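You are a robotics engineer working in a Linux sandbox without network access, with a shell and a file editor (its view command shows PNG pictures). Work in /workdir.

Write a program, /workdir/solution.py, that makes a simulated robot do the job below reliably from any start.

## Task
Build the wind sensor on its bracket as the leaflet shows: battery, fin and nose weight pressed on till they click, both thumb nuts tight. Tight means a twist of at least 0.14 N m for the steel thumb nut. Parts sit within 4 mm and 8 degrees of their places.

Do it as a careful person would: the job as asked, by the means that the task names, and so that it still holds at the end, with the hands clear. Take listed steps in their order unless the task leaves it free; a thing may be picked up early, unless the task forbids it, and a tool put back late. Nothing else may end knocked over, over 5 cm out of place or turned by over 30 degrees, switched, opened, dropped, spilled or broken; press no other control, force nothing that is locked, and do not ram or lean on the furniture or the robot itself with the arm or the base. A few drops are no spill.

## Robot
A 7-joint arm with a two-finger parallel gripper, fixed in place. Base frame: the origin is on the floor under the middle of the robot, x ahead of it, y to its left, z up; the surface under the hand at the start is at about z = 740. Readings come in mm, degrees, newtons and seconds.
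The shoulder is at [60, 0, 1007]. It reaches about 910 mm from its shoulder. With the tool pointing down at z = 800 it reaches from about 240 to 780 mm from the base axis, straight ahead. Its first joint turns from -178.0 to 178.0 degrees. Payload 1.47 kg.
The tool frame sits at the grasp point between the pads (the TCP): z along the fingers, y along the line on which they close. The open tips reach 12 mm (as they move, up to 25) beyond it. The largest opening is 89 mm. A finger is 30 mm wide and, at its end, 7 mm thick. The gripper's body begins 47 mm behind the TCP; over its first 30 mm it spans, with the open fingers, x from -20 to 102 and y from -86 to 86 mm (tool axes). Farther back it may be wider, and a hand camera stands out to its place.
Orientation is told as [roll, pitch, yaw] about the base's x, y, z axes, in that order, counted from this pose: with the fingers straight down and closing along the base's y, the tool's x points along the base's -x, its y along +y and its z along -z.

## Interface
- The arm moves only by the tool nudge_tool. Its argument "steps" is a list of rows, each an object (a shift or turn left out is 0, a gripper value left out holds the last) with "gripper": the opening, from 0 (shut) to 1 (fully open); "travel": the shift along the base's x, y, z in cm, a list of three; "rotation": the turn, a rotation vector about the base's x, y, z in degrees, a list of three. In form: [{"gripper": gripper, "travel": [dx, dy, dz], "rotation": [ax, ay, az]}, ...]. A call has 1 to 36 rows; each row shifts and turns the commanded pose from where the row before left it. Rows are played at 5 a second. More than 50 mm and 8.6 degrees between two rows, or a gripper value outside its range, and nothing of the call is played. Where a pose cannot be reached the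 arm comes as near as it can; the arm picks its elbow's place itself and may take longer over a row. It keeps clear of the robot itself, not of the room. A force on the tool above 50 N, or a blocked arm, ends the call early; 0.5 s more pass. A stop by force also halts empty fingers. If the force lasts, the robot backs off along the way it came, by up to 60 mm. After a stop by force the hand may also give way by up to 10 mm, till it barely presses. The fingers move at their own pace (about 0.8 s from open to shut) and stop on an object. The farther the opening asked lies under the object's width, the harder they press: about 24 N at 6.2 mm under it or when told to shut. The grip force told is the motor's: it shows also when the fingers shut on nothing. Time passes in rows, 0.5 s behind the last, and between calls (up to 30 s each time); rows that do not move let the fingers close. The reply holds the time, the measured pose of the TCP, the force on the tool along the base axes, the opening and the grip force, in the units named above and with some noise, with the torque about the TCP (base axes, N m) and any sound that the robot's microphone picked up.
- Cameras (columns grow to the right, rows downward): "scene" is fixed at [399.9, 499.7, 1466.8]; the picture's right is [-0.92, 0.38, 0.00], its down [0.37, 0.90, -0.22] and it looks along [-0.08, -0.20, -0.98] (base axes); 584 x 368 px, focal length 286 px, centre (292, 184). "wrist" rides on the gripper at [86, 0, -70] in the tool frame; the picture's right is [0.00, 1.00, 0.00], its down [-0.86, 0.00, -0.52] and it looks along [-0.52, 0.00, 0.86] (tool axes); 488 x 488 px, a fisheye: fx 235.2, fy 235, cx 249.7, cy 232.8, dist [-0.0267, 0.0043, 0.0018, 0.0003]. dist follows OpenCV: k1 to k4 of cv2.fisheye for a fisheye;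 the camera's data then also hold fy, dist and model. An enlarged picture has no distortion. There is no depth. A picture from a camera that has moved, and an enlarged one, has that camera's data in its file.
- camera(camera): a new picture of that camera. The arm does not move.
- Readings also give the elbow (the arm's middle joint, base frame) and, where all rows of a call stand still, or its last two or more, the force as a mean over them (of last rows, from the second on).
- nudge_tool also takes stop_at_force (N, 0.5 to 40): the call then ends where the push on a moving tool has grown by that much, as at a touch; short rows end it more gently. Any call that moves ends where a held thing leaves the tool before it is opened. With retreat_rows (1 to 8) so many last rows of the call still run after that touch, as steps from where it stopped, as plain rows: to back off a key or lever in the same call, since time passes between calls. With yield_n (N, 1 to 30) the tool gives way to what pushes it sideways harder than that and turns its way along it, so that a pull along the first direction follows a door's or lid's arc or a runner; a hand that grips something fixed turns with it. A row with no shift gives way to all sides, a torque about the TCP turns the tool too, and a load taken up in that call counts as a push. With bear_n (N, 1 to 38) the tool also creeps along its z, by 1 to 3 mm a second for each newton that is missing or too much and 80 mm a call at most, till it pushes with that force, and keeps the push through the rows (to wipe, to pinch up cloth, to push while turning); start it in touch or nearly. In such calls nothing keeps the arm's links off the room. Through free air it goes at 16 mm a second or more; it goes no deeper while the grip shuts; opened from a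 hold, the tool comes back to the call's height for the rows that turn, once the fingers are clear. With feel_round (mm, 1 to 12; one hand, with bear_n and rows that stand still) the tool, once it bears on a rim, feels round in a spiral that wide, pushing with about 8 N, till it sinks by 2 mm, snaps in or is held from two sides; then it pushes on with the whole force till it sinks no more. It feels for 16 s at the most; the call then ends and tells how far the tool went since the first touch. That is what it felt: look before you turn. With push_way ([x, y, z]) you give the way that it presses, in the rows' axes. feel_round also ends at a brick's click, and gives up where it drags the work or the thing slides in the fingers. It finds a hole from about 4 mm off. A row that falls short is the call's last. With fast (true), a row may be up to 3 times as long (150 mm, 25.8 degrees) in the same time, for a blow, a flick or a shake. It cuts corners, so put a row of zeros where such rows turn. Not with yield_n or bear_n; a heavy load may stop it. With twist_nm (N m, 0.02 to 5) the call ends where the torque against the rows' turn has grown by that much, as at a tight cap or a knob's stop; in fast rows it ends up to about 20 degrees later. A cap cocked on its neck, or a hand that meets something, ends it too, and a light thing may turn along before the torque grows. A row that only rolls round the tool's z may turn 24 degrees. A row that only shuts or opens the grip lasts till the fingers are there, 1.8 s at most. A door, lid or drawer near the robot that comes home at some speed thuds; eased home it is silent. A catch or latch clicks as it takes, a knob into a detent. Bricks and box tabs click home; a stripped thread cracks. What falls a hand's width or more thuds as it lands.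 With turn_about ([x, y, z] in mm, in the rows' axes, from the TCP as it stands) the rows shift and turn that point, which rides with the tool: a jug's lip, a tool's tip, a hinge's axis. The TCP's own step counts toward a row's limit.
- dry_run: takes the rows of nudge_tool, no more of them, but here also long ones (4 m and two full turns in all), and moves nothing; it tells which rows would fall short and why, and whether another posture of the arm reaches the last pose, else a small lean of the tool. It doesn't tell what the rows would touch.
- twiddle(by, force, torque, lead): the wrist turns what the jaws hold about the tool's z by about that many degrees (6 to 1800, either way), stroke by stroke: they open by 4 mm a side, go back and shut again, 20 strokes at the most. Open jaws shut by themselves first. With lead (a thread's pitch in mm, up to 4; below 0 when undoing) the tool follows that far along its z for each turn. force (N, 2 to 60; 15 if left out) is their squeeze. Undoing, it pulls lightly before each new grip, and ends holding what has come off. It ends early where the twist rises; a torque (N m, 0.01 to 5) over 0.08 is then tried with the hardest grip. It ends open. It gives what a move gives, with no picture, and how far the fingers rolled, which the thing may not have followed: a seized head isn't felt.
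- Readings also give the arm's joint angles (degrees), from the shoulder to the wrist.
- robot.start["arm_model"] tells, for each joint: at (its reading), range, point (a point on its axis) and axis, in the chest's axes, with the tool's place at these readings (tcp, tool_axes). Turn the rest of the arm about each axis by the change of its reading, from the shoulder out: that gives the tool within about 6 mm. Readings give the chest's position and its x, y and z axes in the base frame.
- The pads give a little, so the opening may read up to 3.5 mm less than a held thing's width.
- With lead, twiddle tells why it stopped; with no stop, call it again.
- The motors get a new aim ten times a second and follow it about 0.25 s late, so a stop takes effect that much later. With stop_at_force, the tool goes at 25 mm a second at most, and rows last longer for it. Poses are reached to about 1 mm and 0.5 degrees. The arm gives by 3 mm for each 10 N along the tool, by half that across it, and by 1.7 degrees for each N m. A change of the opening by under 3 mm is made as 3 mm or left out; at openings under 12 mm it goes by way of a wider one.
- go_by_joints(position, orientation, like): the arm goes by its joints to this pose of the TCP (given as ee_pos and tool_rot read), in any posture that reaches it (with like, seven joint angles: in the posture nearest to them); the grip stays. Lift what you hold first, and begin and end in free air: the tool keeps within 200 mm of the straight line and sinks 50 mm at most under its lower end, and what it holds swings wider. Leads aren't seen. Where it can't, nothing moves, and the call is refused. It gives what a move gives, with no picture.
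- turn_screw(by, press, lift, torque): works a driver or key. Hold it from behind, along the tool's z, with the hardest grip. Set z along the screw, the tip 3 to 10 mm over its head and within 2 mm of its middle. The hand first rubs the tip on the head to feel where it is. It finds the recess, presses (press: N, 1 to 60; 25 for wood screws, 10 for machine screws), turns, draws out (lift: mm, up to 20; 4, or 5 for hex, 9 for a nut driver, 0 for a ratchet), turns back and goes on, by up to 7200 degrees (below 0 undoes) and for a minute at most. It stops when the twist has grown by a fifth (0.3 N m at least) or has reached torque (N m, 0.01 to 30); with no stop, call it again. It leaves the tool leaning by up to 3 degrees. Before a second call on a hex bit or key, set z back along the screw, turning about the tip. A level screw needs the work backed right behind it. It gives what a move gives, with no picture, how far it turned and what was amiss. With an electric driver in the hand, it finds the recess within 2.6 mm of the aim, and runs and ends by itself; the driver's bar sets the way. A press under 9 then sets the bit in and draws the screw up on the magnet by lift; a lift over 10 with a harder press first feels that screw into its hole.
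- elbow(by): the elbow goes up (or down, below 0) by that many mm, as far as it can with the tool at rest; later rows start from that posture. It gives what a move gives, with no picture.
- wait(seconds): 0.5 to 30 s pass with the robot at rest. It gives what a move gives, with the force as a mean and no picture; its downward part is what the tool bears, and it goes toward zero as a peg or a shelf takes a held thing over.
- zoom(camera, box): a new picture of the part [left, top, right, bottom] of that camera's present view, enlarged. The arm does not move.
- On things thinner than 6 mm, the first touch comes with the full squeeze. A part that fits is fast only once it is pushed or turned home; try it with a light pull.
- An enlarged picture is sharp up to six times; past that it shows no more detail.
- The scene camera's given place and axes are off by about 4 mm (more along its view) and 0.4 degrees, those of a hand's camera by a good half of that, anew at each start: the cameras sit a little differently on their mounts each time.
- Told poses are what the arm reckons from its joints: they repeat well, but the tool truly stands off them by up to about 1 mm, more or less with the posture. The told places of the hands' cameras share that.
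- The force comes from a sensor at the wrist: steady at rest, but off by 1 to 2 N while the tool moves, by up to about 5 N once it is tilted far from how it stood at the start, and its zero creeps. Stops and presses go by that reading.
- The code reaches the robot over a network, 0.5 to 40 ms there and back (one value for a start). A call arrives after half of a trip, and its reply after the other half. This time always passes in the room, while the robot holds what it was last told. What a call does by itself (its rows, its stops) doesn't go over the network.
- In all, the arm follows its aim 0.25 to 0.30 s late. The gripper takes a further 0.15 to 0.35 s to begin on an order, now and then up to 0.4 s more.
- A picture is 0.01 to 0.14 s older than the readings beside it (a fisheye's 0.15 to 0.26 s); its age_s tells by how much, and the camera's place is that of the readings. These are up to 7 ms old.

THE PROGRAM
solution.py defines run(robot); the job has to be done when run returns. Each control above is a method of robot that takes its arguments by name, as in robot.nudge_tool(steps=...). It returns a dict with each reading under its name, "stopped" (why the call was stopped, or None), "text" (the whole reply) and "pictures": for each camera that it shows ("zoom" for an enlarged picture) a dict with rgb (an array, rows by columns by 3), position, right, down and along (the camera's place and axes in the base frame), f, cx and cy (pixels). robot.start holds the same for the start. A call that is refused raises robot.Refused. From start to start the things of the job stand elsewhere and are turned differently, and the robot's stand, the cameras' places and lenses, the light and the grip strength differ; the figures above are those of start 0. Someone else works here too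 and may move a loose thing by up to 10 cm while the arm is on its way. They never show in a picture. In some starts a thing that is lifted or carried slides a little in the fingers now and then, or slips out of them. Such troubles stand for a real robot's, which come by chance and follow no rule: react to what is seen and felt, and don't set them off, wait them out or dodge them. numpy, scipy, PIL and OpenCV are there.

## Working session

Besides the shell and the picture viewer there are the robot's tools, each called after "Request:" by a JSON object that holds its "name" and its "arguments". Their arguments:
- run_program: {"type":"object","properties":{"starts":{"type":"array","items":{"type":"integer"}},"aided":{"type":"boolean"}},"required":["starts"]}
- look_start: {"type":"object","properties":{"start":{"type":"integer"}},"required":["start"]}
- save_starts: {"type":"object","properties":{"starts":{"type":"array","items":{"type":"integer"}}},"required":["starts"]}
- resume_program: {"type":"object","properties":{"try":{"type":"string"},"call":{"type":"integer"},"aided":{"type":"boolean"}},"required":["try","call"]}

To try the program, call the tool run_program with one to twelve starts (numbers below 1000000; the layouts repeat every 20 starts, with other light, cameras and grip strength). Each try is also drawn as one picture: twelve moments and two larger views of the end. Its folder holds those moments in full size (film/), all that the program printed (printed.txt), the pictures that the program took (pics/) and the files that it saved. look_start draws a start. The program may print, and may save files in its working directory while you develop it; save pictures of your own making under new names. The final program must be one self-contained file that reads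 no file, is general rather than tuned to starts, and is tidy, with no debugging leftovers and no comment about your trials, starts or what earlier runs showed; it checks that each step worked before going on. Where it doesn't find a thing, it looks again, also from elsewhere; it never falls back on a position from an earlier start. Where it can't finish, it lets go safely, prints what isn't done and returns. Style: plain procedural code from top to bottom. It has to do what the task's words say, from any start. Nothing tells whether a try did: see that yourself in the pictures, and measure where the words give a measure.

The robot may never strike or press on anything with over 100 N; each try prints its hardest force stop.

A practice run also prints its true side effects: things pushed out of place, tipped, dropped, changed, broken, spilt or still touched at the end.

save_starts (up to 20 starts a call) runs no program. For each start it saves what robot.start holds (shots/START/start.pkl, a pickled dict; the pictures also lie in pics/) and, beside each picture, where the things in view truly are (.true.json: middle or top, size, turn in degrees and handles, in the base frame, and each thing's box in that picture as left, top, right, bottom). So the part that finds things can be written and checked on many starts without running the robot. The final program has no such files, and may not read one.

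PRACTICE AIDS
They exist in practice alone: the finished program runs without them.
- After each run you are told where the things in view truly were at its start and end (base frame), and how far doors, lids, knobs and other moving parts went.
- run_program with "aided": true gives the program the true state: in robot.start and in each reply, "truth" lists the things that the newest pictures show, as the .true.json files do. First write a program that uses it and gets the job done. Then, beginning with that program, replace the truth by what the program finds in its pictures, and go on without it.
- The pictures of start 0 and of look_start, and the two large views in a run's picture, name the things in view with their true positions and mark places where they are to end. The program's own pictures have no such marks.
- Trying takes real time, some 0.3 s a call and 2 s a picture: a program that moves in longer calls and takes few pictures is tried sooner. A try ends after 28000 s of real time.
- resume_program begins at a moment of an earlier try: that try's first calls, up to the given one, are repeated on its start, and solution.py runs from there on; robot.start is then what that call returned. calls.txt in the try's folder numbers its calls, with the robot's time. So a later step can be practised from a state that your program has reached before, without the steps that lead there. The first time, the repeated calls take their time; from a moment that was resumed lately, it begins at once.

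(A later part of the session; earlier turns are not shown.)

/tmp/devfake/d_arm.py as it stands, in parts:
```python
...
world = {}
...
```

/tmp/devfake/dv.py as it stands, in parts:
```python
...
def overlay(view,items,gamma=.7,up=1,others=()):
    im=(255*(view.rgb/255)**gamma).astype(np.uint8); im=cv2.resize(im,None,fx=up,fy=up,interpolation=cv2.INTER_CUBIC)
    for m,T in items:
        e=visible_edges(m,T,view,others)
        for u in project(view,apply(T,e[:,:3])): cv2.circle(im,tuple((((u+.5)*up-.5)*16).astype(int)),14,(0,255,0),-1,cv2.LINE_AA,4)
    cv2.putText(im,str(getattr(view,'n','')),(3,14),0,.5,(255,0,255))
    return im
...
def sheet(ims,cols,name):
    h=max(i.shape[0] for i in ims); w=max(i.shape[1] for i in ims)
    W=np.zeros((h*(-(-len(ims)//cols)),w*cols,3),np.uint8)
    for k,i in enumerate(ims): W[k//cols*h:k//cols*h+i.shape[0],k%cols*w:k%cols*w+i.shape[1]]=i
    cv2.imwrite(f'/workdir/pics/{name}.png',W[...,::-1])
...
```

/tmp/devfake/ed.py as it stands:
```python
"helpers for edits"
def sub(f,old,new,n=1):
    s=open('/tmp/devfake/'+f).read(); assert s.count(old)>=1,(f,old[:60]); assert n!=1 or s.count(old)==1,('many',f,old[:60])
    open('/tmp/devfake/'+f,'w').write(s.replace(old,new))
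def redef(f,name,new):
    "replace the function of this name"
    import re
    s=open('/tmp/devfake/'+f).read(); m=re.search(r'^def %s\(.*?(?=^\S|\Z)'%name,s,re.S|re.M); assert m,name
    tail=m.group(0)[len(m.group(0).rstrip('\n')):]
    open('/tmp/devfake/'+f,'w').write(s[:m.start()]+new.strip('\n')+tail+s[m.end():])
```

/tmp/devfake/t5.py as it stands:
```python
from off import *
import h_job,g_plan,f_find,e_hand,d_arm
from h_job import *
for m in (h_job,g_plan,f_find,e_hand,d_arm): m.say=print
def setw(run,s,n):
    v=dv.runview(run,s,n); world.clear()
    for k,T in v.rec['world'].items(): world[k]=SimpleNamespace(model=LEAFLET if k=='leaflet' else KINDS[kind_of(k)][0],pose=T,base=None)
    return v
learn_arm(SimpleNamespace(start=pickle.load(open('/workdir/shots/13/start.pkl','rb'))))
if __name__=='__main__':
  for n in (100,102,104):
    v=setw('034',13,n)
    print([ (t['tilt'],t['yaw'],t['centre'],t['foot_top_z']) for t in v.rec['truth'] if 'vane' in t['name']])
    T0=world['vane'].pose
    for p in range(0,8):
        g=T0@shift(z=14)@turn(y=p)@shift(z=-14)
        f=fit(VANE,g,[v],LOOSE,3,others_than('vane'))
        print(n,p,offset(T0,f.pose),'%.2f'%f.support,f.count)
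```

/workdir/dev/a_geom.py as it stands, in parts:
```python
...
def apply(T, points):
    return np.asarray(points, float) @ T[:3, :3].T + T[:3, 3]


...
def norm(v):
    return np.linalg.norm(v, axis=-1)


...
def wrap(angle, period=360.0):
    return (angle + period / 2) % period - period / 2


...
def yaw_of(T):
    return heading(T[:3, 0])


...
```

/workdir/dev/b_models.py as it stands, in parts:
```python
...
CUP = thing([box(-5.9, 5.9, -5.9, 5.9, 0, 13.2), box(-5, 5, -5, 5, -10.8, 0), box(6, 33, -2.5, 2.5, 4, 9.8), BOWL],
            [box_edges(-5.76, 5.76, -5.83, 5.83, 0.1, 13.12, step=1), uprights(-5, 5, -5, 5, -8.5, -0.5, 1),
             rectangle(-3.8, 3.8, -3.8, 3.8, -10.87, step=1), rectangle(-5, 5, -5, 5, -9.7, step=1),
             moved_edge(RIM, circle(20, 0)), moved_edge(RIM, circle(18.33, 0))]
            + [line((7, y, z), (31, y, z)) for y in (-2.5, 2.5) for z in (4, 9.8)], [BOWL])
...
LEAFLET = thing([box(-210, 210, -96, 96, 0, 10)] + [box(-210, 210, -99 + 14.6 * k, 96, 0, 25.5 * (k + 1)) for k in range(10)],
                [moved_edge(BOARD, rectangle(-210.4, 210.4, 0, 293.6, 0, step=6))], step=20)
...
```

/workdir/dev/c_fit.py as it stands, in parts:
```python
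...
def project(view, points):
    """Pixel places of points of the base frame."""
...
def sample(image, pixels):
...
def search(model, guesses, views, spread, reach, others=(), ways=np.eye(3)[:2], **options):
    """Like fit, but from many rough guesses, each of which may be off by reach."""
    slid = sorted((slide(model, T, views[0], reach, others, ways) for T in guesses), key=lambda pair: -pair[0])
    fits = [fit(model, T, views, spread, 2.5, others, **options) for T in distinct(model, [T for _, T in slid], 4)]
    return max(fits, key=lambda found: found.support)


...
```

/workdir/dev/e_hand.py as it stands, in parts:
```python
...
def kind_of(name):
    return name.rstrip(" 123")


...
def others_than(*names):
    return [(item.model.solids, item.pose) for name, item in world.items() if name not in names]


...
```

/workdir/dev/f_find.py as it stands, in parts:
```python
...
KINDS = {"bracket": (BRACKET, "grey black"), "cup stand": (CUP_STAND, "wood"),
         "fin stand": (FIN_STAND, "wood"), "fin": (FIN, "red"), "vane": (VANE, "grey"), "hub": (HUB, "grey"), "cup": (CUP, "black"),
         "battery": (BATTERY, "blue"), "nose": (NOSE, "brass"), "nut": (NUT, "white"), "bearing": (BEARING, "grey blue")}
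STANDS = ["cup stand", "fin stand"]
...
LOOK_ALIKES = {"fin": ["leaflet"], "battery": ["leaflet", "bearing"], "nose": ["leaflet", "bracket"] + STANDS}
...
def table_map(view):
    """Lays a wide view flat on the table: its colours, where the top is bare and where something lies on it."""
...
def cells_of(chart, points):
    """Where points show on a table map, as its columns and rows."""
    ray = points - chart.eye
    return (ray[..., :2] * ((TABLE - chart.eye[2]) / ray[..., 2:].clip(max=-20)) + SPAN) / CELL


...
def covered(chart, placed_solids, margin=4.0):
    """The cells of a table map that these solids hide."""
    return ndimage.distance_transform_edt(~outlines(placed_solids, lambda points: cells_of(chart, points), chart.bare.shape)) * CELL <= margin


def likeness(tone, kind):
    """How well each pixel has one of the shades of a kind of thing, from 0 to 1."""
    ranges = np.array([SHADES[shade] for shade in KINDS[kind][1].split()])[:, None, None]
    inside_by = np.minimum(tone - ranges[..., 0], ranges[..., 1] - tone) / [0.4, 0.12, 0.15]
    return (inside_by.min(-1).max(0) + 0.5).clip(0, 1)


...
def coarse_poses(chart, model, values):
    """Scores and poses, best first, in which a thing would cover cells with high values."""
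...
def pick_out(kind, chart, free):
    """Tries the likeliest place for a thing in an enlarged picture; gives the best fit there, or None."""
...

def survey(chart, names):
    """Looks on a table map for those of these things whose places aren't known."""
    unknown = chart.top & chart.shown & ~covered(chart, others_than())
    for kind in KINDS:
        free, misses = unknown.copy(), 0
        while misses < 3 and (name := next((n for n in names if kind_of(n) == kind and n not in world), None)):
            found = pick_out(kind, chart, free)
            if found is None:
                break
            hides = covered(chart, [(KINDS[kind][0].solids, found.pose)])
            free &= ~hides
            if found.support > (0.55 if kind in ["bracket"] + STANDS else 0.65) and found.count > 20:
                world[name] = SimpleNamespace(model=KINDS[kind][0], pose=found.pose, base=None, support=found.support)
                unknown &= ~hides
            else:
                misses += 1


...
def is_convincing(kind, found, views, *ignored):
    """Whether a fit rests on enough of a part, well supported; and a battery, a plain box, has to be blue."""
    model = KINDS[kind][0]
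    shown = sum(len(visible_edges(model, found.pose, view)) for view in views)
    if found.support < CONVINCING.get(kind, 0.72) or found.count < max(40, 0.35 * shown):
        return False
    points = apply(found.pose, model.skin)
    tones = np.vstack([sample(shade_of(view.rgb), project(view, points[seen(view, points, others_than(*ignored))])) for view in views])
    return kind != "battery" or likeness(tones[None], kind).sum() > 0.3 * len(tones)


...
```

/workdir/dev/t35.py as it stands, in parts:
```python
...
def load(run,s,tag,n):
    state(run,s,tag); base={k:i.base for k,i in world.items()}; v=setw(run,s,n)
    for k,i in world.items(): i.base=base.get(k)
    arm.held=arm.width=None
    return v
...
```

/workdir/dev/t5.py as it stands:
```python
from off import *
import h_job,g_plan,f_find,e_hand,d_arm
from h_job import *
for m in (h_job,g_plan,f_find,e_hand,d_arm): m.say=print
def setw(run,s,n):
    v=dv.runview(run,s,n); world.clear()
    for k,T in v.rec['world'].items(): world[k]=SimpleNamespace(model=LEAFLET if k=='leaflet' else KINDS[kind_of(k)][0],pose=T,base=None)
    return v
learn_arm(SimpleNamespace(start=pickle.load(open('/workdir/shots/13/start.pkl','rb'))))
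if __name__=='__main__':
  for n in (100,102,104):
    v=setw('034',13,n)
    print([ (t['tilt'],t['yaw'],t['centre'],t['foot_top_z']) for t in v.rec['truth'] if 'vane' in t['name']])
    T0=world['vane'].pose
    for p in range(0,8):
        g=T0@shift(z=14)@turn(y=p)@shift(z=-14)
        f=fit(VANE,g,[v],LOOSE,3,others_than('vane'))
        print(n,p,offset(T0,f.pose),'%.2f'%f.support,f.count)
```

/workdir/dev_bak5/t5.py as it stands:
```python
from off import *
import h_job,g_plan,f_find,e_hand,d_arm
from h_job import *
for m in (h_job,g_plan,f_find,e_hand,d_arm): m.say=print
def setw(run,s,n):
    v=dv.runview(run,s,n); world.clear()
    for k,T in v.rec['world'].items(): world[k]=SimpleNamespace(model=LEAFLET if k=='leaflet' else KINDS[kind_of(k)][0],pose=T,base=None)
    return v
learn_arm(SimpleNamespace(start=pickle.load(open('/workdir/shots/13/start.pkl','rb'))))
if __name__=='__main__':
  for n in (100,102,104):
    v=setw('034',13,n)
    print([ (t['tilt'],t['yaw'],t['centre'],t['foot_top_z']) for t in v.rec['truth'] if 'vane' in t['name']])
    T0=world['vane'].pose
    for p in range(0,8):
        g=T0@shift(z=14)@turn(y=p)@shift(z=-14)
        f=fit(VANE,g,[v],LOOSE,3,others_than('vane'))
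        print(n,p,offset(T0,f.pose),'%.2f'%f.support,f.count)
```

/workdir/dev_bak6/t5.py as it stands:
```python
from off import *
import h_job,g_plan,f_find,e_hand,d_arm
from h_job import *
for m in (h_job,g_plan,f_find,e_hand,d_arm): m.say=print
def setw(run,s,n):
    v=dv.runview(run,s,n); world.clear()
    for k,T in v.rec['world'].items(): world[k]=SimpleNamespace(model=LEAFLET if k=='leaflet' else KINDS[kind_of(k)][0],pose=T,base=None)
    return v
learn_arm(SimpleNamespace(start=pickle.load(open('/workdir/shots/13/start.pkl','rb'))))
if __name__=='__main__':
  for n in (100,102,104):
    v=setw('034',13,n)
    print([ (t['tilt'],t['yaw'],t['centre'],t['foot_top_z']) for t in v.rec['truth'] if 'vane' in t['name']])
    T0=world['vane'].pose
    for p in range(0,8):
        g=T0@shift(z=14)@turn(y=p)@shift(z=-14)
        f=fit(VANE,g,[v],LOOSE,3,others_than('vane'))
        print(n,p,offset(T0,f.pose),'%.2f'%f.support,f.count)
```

```bash
cd /workdir/dev; cat > t37.py <<'E'
from t5 import *
run,s='045',101
table_map(setw(run,s,0)); ims=[]
for n in (15,29,23,31,68,69,70):
    v=setw(run,s,n)
    if v.fisheye is not None:
        c=table_map(v); rgb=sample(v.rgb,project(v,c.grid)).astype(np.uint8); L=likeness(c.tone,'cup'); free=c.top&c.shown&~covered(c,others_than())
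        x,y=cells_of(c,np.array([467,486,752.])).astype(int); cut=lambda a:cv2.resize(a[y-50:y+50,x-50:x+50][::-1].copy(),(300,300),interpolation=0)
        ims+=[cut(rgb),cut(np.dstack([L*255,L*free*255,free*100]).astype(np.uint8))]
    else: ims.append(cv2.resize(overlay(v,[]),(300,300)))
sheet(ims,5,'vw')
E
python3 t37.py; grep -h -A0 'pick_out cup ' ../runs/044_start121/log.txt ../runs/045_start108/log.txt ../runs/044_start1{09,15,18,28}/log.txt | cut -c1-100
```

```text
# pick_out cup stand 16 1 0.90 0.73 339 43 [420.1  486.98 739.23] [0. 0. 1.]
--
# pick_out cup 21 1 0.77 0.68 360 23 [564.53 579.18 744.68] [ 0.2  -0.98 -0.  ]
--
# pick_out cup 22 1 0.73 0.88 362 10 [508.38 329.53 744.87] [ 0.2  -0.98 -0.  ]
--
# pick_out cup 23 1 0.34 0.27 347 54 [450.65 501.14 747.85] [ 0.15 -0.99 -0.03]
--
# pick_out cup 24 1 0.25 0.32 250 47 [441.95  30.58 747.38] [ 0.18 -0.98 -0.  ]
--
# pick_out cup 31 1 0.48 0.27 149 30 [445.61  85.67 747.88] [ 0.18 -0.98 -0.02]
--
# pick_out cup 32 1 0.31 0.31 176 46 [458.5 228.1 749.9] [ 0.13 -0.99  0.01]
--
# pick_out cup 33 1 0.28 0.25 285 15 [484.01  15.41 748.28] [ 0.16 -0.99 -0.04]
--
# pick_out cup 36 1 0.34 0.29 221 68 [445.58 457.32 746.46] [ 0.19 -0.98 -0.  ]
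--
# pick_out cup 40 1 0.40 0.78 349 34 [499.7  488.96 744.02] [ 0.28 -0.96  0.  ]
--
# pick_out cup stand 16 1 0.84 0.72 357 58 [419.74 559.96 740.02] [0. 0. 1.]
--
# pick_out cup 21 1 0.76 0.87 371 33 [519.97 497.55 746.65] [ 0.2  -0.98 -0.02]
--
# pick_out cup 22 1 0.67 0.90 362 70 [323.92 533.72 746.11] [ 0.19 -0.98 -0.  ]
--
# pick_out cup 33 1 0.38 0.66 323 15 [487.59 577.6  743.79] [ 0.28 -0.96 -0.  ]
--
# pick_out cup stand 16 1 0.90 0.82 384 46 [365.57 431.6  740.05] [0. 0. 1.]
--
# pick_out cup 21 1 0.67 0.91 370 72 [552.67 355.42 745.23] [ 0.2  -0.98  0.01]
--
# pick_out cup 22 1 0.47 0.81 274 19 [350.96 347.23 744.88] [ 0.2  -0.98  0.01]
--
# pick_out cup 33 1 0.26 0.93 340 26 [456.41 369.79 746.27] [ 0.29 -0.96  0.01]
--
# pick_out cup stand 16 1 0.95 0.75 339 49 [384.97 576.27 739.58] [0. 0. 1.]
--
# pick_out cup 21 1 0.82 0.78 395 31 [466.85 491.03 746.63] [ 0.2  -0.98 -0.02]
--
# pick_out cup 22 1 0.65 0.77 359 5 [263.93 479.52 744.42] [ 0.2  -0.98 -0.  ]
--
# pick_out cup 23 1 0.70 0.71 360 71 [435.74 542.67 749.06] [ 0.12 -0.99 -0.01]
--
# pick_out cup stand 16 1 0.58 0.42 226 47 [447.92 114.11 739.99] [0. 0. 1.]
--
# pick_out cup stand 17 1 0.39 0.16 383 38 [ 675.05 -523.05  739.89] [0. 0. 1.]
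--
# pick_out cup 24 1 0.75 0.96 363 11 [ 387.73 -198.97  745.22] [ 0.19 -0.98  0.  ]
--
# pick_out cup 25 1 0.72 1.00 336 67 [ 516.84 -127.52  742.73] [ 0.23 -0.97 -0.07]
--
# pick_out cup 26 1 0.49 0.84 359 29 [427.35 202.28 749.25] [ 0.11 -0.99 -0.  ]
--
# pick_out cup stand 38 1 0.93 0.80 331 55 [449.11 117.25 739.69] [0. 0. 1.]
--
# pick_out cup stand 16 1 0.83 0.69 358 60 [420.06 561.47 740.06] [0. 0. 1.]
--
# pick_out cup 21 1 0.71 0.90 371 49 [520.25 499.3  746.14] [ 0.2  -0.98 -0.01]
--
# pick_out cup 22 1 0.66 0.89 362 70 [324.21 535.45 746.36] [ 0.19 -0.98  0.  ]
--
# pick_out cup 23 1 0.26 0.67 351 55 [486.33 568.71 746.31] [ 0.28 -0.96  0.04]
```

View /workdir/pics/vw.png

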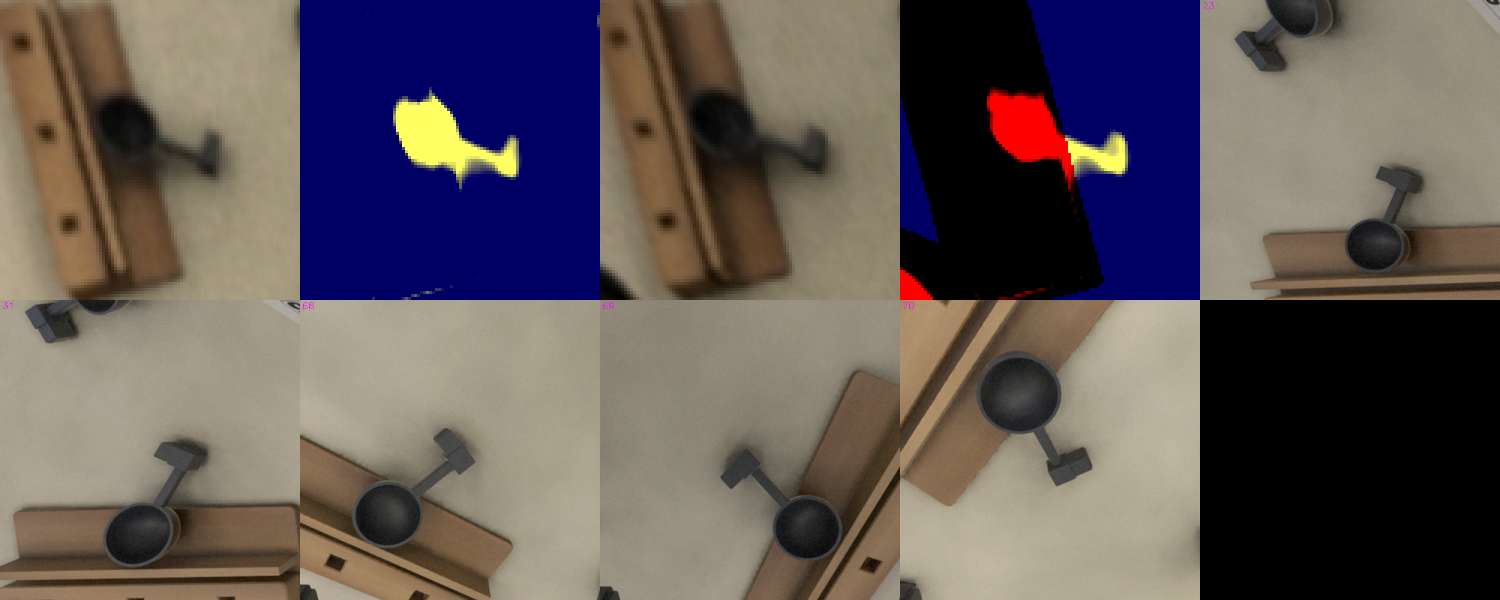

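```bash
cd /workdir/dev; cat > p1.py <<'E'
from ed import *
redef('f_find.py','survey','''
def survey(chart, names):
    """Looks on a table map for those of these things whose places aren't known. A cup may lie on its stand."""
    for kind, (model, _) in KINDS.items():
        wanted, misses = [name for name in names if kind_of(name) == kind and name not in world], 0
        known = others_than("cup stand") if kind == "cup" else others_than()
        free = wanted and chart.top & chart.shown & ~covered(chart, known)
        while wanted and misses < 3 and (found := pick_out(kind, chart, free)):
            free &= ~covered(chart, [(model.solids, found.pose)])
            if found.support > (0.55 if kind in ["bracket"] + STANDS else 0.65) and found.count > 20:
                world[wanted.pop(0)] = SimpleNamespace(model=model, pose=found.pose, base=None, support=found.support)
            else:
                misses += 1
''')
sub('f_find.py','''and a battery, a plain box, has to be blue."""''','''and a part of vivid colour has to show it."""''')
sub('f_find.py','return kind != "battery" or likeness(tones[None], kind).sum() > 0.3 * len(tones)','return kind not in LOOK_ALIKES or likeness(tones[None], kind).sum() > 0.3 * len(tones)')
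E
python3 p1.py; cat > t38.py <<'E'
from t5 import *
import glob,re
for d in sorted(glob.glob('/workdir/runs/04[45]_start*')):
    run,s=re.search(r'(\d+)_start(\d+)',d).groups()
    L=[l for l in open(d+'/log.txt') if l.startswith('# pick_out cup stand')]
    n=int(L[0].split()[4])
    while (v:=setw(run,s,n)).fisheye is None: n-=1
    tr=[t for t in v.rec['truth'] if t['name']=='wind cup']
    W=pickle.load(open(d+'/state_0.pkl','rb'))[1]; world.clear()
    for k in ('bracket','leaflet','cup stand','fin stand','fin','vane','hub'):
        if k in W: world[k]=SimpleNamespace(model=LEAFLET if k=='leaflet' else KINDS[k][0],pose=W[k]['pose'],base=None)
    c=table_map(v); free=c.top&c.shown&~covered(c,others_than('cup stand')); out=[]
    for i in range(4):
        P=coarse_poses(c,CUP,cv2.GaussianBlur(likeness(c.tone,'cup')*free,(0,0),1.2))
        if not P: break
        sc,T=P[0]; e=min((norm(apply(T,CUP.skin).mean(0)[:2]-apply(W[k]['pose'],CUP.skin).mean(0)[:2]),wrap(yaw_of(T)-yaw_of(W[k]['pose']))) for k in ('cup 1','cup 2','cup 3'))
        out.append('%.2f (%d %d)'%(sc,*e)); free&=~covered(c,[(CUP.solids,T)])
    print(run,s,*out)
E
OMP_NUM_THREADS=1 python3 t38.py > f1.txt 2>&1 & sed -i 's/^    if found.support < CONVINCING/    if found.support < CONVINCING/' f_find.py; OMP_NUM_THREADS=1 timeout 550 python3 t23.py '[("045",s) for s in (140,105,106,102,104,101)]+[("040",s) for s in (27,36,37)]' fin,nose 2>&1 | cut -c1-170; wait; cat f1.txt
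```

```text
140 nose 207 3s TRUTH [] | 0.08 0.08 0.05 0.11 0.09 ..  0.16 0.38 0.21 |
140 nose 210 3s TRUTH [] | 0.18 0.20 0.23 0.17 0.19 ..  0.34 0.36 0.34 |
140 nose 217 2s TRUTH [] | 0.21 0.16 0.14 0.13 0.19 ..  0.26 0.32 0.30 |
140 nose 221 3s TRUTH [] | 0.00 0.01 0.01 0.01 0.01 ..  0.04 0.10 0.06 |
140 nose 224 3s TRUTH [] | 0.22 0.31 0.26 0.26 0.25 ..  0.40 0.75 0.33 |
140 fin 278 7s TRUTH ([773.0, 158.0, 787.0], 7) | 0.44 0.44 0.81 0.45 0.82 ..  0.57 0.29 0.36 0.41 | 0.82 696 [777. 154. 787.] 8
140 fin 339 5s TRUTH [] | 0.11 0.07 0.18 0.04 0.17 ..  0.52 0.41 0.72 0.72 |
140 fin 342 5s TRUTH [] | 0.10 0.13 0.10 0.14 0.21 ..  0.35 0.11 0.56 0.51 |
140 fin 347 7s TRUTH ([742.0, 146.0, 755.0], 108) | 0.42 0.45 0.69 0.47 0.52 ..  0.22 0.20 0.39 0.39 |
140 fin 350 5s TRUTH [] | 0.08 0.07 0.13 0.12 0.10 ..  0.27 0.23 0.19 0.13 |
140 fin 358 7s TRUTH ([742.0, 146.0, 755.0], 108) | 0.52 0.64 0.67 0.56 0.54 ..  0.30 0.19 0.37 0.50 | 0.73 765 [739. 150. 756.] 111
105 nose 187 3s TRUTH ([616.0, 163.0, 750.0], 90) | 0.53 0.38 0.49 0.55 0.39 ..  0.46 0.98 0.45 | 0.98 243 [616. 163. 750.] 90
105 nose 193 3s TRUTH ([659.0, 188.0, 750.0], 90) | 0.54 0.51 0.54 0.51 0.44 ..  0.45 1.00 0.50 | 1.00 285 [659. 189. 750.] 90
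105 nose 200 3s TRUTH ([556.0, 164.0, 751.0], 0) | 1.00 1.00 1.00 1.00 1.00 ..  1.03 0.42 0.47 | 1.03 229 [555. 165. 751.] 0
105 fin 223 7s TRUTH ([796.0, 87.0, 742.0], 90) | 0.86 0.85 0.88 0.31 0.22 ..  0.14 0.27 0.85 0.46 | 0.88 857 [800.  89. 742.] 90
105 fin 228 7s TRUTH ([689.0, 88.0, 742.0], 90) | 0.68 0.51 0.72 0.66 0.68 ..  0.17 0.15 0.67 0.35 | 0.72 895 [693.  91. 742.] 90
105 fin 237 8s TRUTH ([577.0, 89.0, 742.0], 90) | 0.63 0.67 0.63 0.69 0.70 ..  0.15 0.16 0.70 0.34 | 0.72 890 [582.  92. 742.] 90
105 fin 241 8s TRUTH ([577.0, 89.0, 742.0], 90) | 0.31 0.32 0.26 0.76 0.76 ..  0.27 0.17 0.73 0.35 | 0.76 911 [582.  91. 742.] 90
105 fin 254 4s TRUTH [] | 0.17 0.18 0.14 0.17 0.08 ..  0.34 0.13 0.08 0.08 |
105 fin 264 5s TRUTH [] | 0.01 0.01 0.01 0.00 0.05 ..  0.15 0.14 0.10 0.10 |
105 fin 270 5s TRUTH [] | 0.08 0.13 0.15 0.12 0.14 ..  0.36 0.48 0.92 0.58 |
105 fin 275 6s TRUTH [] | 0.05 0.05 0.06 0.07 0.04 ..  0.24 0.26 0.26 0.33 |
105 fin 282 6s TRUTH [] | 0.06 0.12 0.07 0.05 0.04 ..  0.26 0.21 0.07 0.07 |
105 fin 285 6s TRUTH [] | 0.06 0.02 0.03 0.02 0.04 ..  0.08 0.04 0.05 0.04 |
105 fin 297 8s TRUTH ([550.0, 74.0, 742.0], 90) | 0.73 0.74 0.72 0.75 0.73 ..  0.24 0.21 0.77 0.37 | 0.77 876 [554.  77. 742.] 90
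105 fin 302 8s TRUTH ([552.0, 41.0, 742.0], 90) | 0.68 0.68 0.22 0.21 0.22 ..  0.31 0.21 0.72 0.41 |
105 fin 328 5s TRUTH [] | 0.19 0.13 0.11 0.20 0.15 ..  0.36 0.29 0.28 0.37 |
105 fin 334 8s TRUTH [] | 0.29 0.29 0.26 0.31 0.34 ..  0.33 0.33 0.27 0.28 |
105 fin 337 7s TRUTH [] | 0.24 0.25 0.29 0.27 0.23 ..  0.32 0.32 0.27 0.28 |
105 fin 353 6s TRUTH [] | 0.02 0.02 0.07 0.01 0.00 ..  0.14 0.12 0.08 0.08 |
105 fin 359 6s TRUTH [] | 0.08 0.04 0.03 0.03 0.05 ..  0.12 0.16 0.18 0.20 |
105 fin 398 5s TRUTH [] | 0.18 0.14 0.18 0.20 0.25 ..  0.30 0.22 0.15 0.16 |
105 fin 404 5s TRUTH [] | 0.16 0.44 0.47 0.32 0.23 ..  0.38 0.08 0.07 0.05 |
105 fin 421 8s TRUTH [] | 0.22 0.19 0.27 0.25 0.26 ..  0.32 0.29 0.28 0.29 |
105 fin 437 6s TRUTH [] | 0.04 0.00 0.01 0.00 0.00 ..  0.14 0.14 0.09 0.05 |
105 fin 446 6s TRUTH [] | 0.04 0.07 0.07 0.05 0.01 ..  0.14 0.15 0.11 0.17 |
106 fin 134 7s TRUTH ([614.0, -246.0, 751.0], 113) | 0.77 0.77 0.77 0.77 0.54 ..  0.21 0.89 0.30 0.30 | 0.89 753 [ 614. -245.  755.] 113
102 nose 198 4s TRUTH ([630.0, 25.0, 751.0], 180) | 0.62 0.60 0.64 0.86 0.60 ..  0.52 0.66 0.68 | 0.89 275 [630.  25. 751.] 178
104 nose 180 4s TRUTH ([575.0, -493.0, 750.0], 90) | 0.60 0.59 0.58 0.58 0.59 ..  0.56 0.99 0.48 | 0.99 235 [ 575. -494.  750.] 90
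101 nose 90 3s TRUTH ([520.0, -85.0, 751.0], 0) | 0.99 0.98 0.99 0.98 0.99 ..  1.01 0.46 0.50 | 1.01 229 [520. -85. 751.] 0
101 nose 184 4s TRUTH ([582.0, -73.0, 751.0], 0) | 0.98 0.97 0.98 0.98 0.97 ..  1.01 0.52 0.52 | 1.01 229 [582. -73. 751.] 0
27 nose 187 3s TRUTH ([589.0, -17.0, 750.0], 90) | 0.58 0.54 0.52 0.51 0.49 ..  0.50 0.97 0.49 | 0.97 238 [588. -17. 750.] 90
27 nose 198 4s TRUTH ([561.0, -64.0, 751.0], 0) | 0.96 0.94 0.93 0.93 0.92 ..  0.97 0.45 0.50 | 0.97 230 [560. -64. 752.] 0
27 fin 221 7s TRUTH ([821.0, 109.0, 747.0], 102) | 0.83 0.83 0.84 0.68 0.84 ..  0.32 0.27 0.48 0.50 | 0.85 862 [823. 107. 750.] 103
27 fin 229 8s TRUTH ([821.0, 109.0, 747.0], 102) | 0.64 0.65 0.65 0.35 0.25 ..  0.31 0.25 0.47 0.53 |
36 fin 254 7s TRUTH ([664.0, 185.0, 757.0], 106) | 0.53 0.78 0.64 0.67 0.19 ..  0.23 0.27 0.41 0.44 | 0.81 891 [664. 180. 756.] 105
37 nose 176 4s TRUTH ([685.0, -30.0, 751.0], 0) | 0.60 0.63 0.61 0.60 0.62 ..  1.03 0.47 0.54 | 1.03 229 [685. -31. 751.] 0
37 nose 189 3s TRUTH ([694.0, -63.0, 751.0], 180) | 0.46 0.61 0.65 0.66 0.60 ..  0.57 0.67 0.85 | 1.00 272 [694. -63. 750.] 178
37 fin 222 7s TRUTH ([872.0, -112.0, 742.0], 90) | 0.88 0.88 0.89 0.21 0.88 ..  0.20 0.36 0.88 0.51 | 0.89 841 [ 877. -111.  742.] 90
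044 103 0.72 (2 -1) 0.78 (2 -5) 0.51 (14 -8) 0.13 (167 79)
044 106 0.70 (1 -5) 0.61 (3 -2) 0.58 (2 2) 0.16 (126 -87)
044 107 0.79 (4 9) 0.72 (2 9) 0.67 (2 5) 0.10 (128 -140)
044 109 0.68 (4 -8) 0.69 (0 -1) 0.47 (2 -3) 0.07 (210 -101)
044 110 0.79 (0 1) 0.67 (1 -4) 0.64 (0 1) 0.08 (182 71)
044 115 0.82 (20 -104) 0.62 (1 4) 0.43 (16 -148) 0.21 (15 170)
044 117 0.75 (2 0) 0.71 (7 -5) 0.64 (5 -22) 0.09 (219 44)
044 118 0.79 (1 -2) 0.75 (0 5) 0.51 (7 3) 0.13 (377 95)
044 121 0.76 (3 -4) 0.77 (2 6) 0.69 (2 -14) 0.29 (274 121)
044 128 0.73 (1 1) 0.66 (6 -14) 0.69 (0 0)
Traceback (most recent call last):
  File "/workdir/dev/t38.py", line 6, in <module>
    n=int(L[0].split()[4])
          ~^^^
IndexError: list index out of range
```

```bash
cd /workdir/dev; ls; cat build.sh; wc -l *.py | tail -50
```

```text
a_geom.py
b_models.py
base.py
br.pkl
build.sh
c_fit.py
cal0.pkl
chaos.py
d_arm.py
dbg.py
dv.py
e_hand.py
ed.py
f1.txt
f2.txt
f_find.py
fake.py
finlog.py
g_plan.py
gr.py
h_job.py
lay.py
leaf.pkl
lg.sh
lostcases.pkl
mont.py
obs7.pkl
off.py
old
p1.py
p7.pkl
pf.py
raw.sh
res.sh
rf.py
st.py
sv.py
sw.py
t1.py
t10.py
t11.py
t12.py
t13.py
t14.py
t15.py
t16.py
t17.py
t18.py
t19.py
t2.py
t20.py
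t21.py
t22.py
t23.py
t24.py
t25.py
t26.py
t27.py
t28.py
t29.py
t3.py
t30.py
t31.py
t32.py
t33.py
t34.py
t35.py
t36.py
t37.py
t38.py
t4.py
t5.py
t6.py
t7.py
t8.py
t9.py
top.py
tri.py
vw.py
x1.py
x2.py
x3.py
#!/bin/bash
cd /workdir/dev
for f in $(ls [a-m]_*.py) dbg.py "$@"; do grep -v '^from [a-m]_[a-z]* import \*' $f; echo; echo; done > ../solution.py
python3 -m py_compile ../solution.py
    34 pf.py
    33 rf.py
    13 st.py
    16 sv.py
    21 sw.py
    20 t1.py
    16 t10.py
    14 t11.py
    16 t12.py
    12 t13.py
     6 t14.py
    15 t15.py
     5 t16.py
     9 t17.py
    37 t18.py
    22 t19.py
     8 t2.py
    10 t20.py
    12 t21.py
     3 t22.py
    23 t23.py
    14 t24.py
    13 t25.py
     9 t26.py
    14 t27.py
    14 t28.py
    14 t29.py
     7 t3.py
    14 t30.py
    13 t31.py
    13 t32.py
    34 t33.py
    17 t34.py
    22 t35.py
    12 t36.py
    11 t37.py
    18 t38.py
     6 t4.py
    18 t5.py
     6 t6.py
    19 t7.py
    11 t8.py
     5 t9.py
    15 top.py
    21 tri.py
    14 vw.py
    38 x1.py
     4 x2.py
    21 x3.py
  3461 total
```

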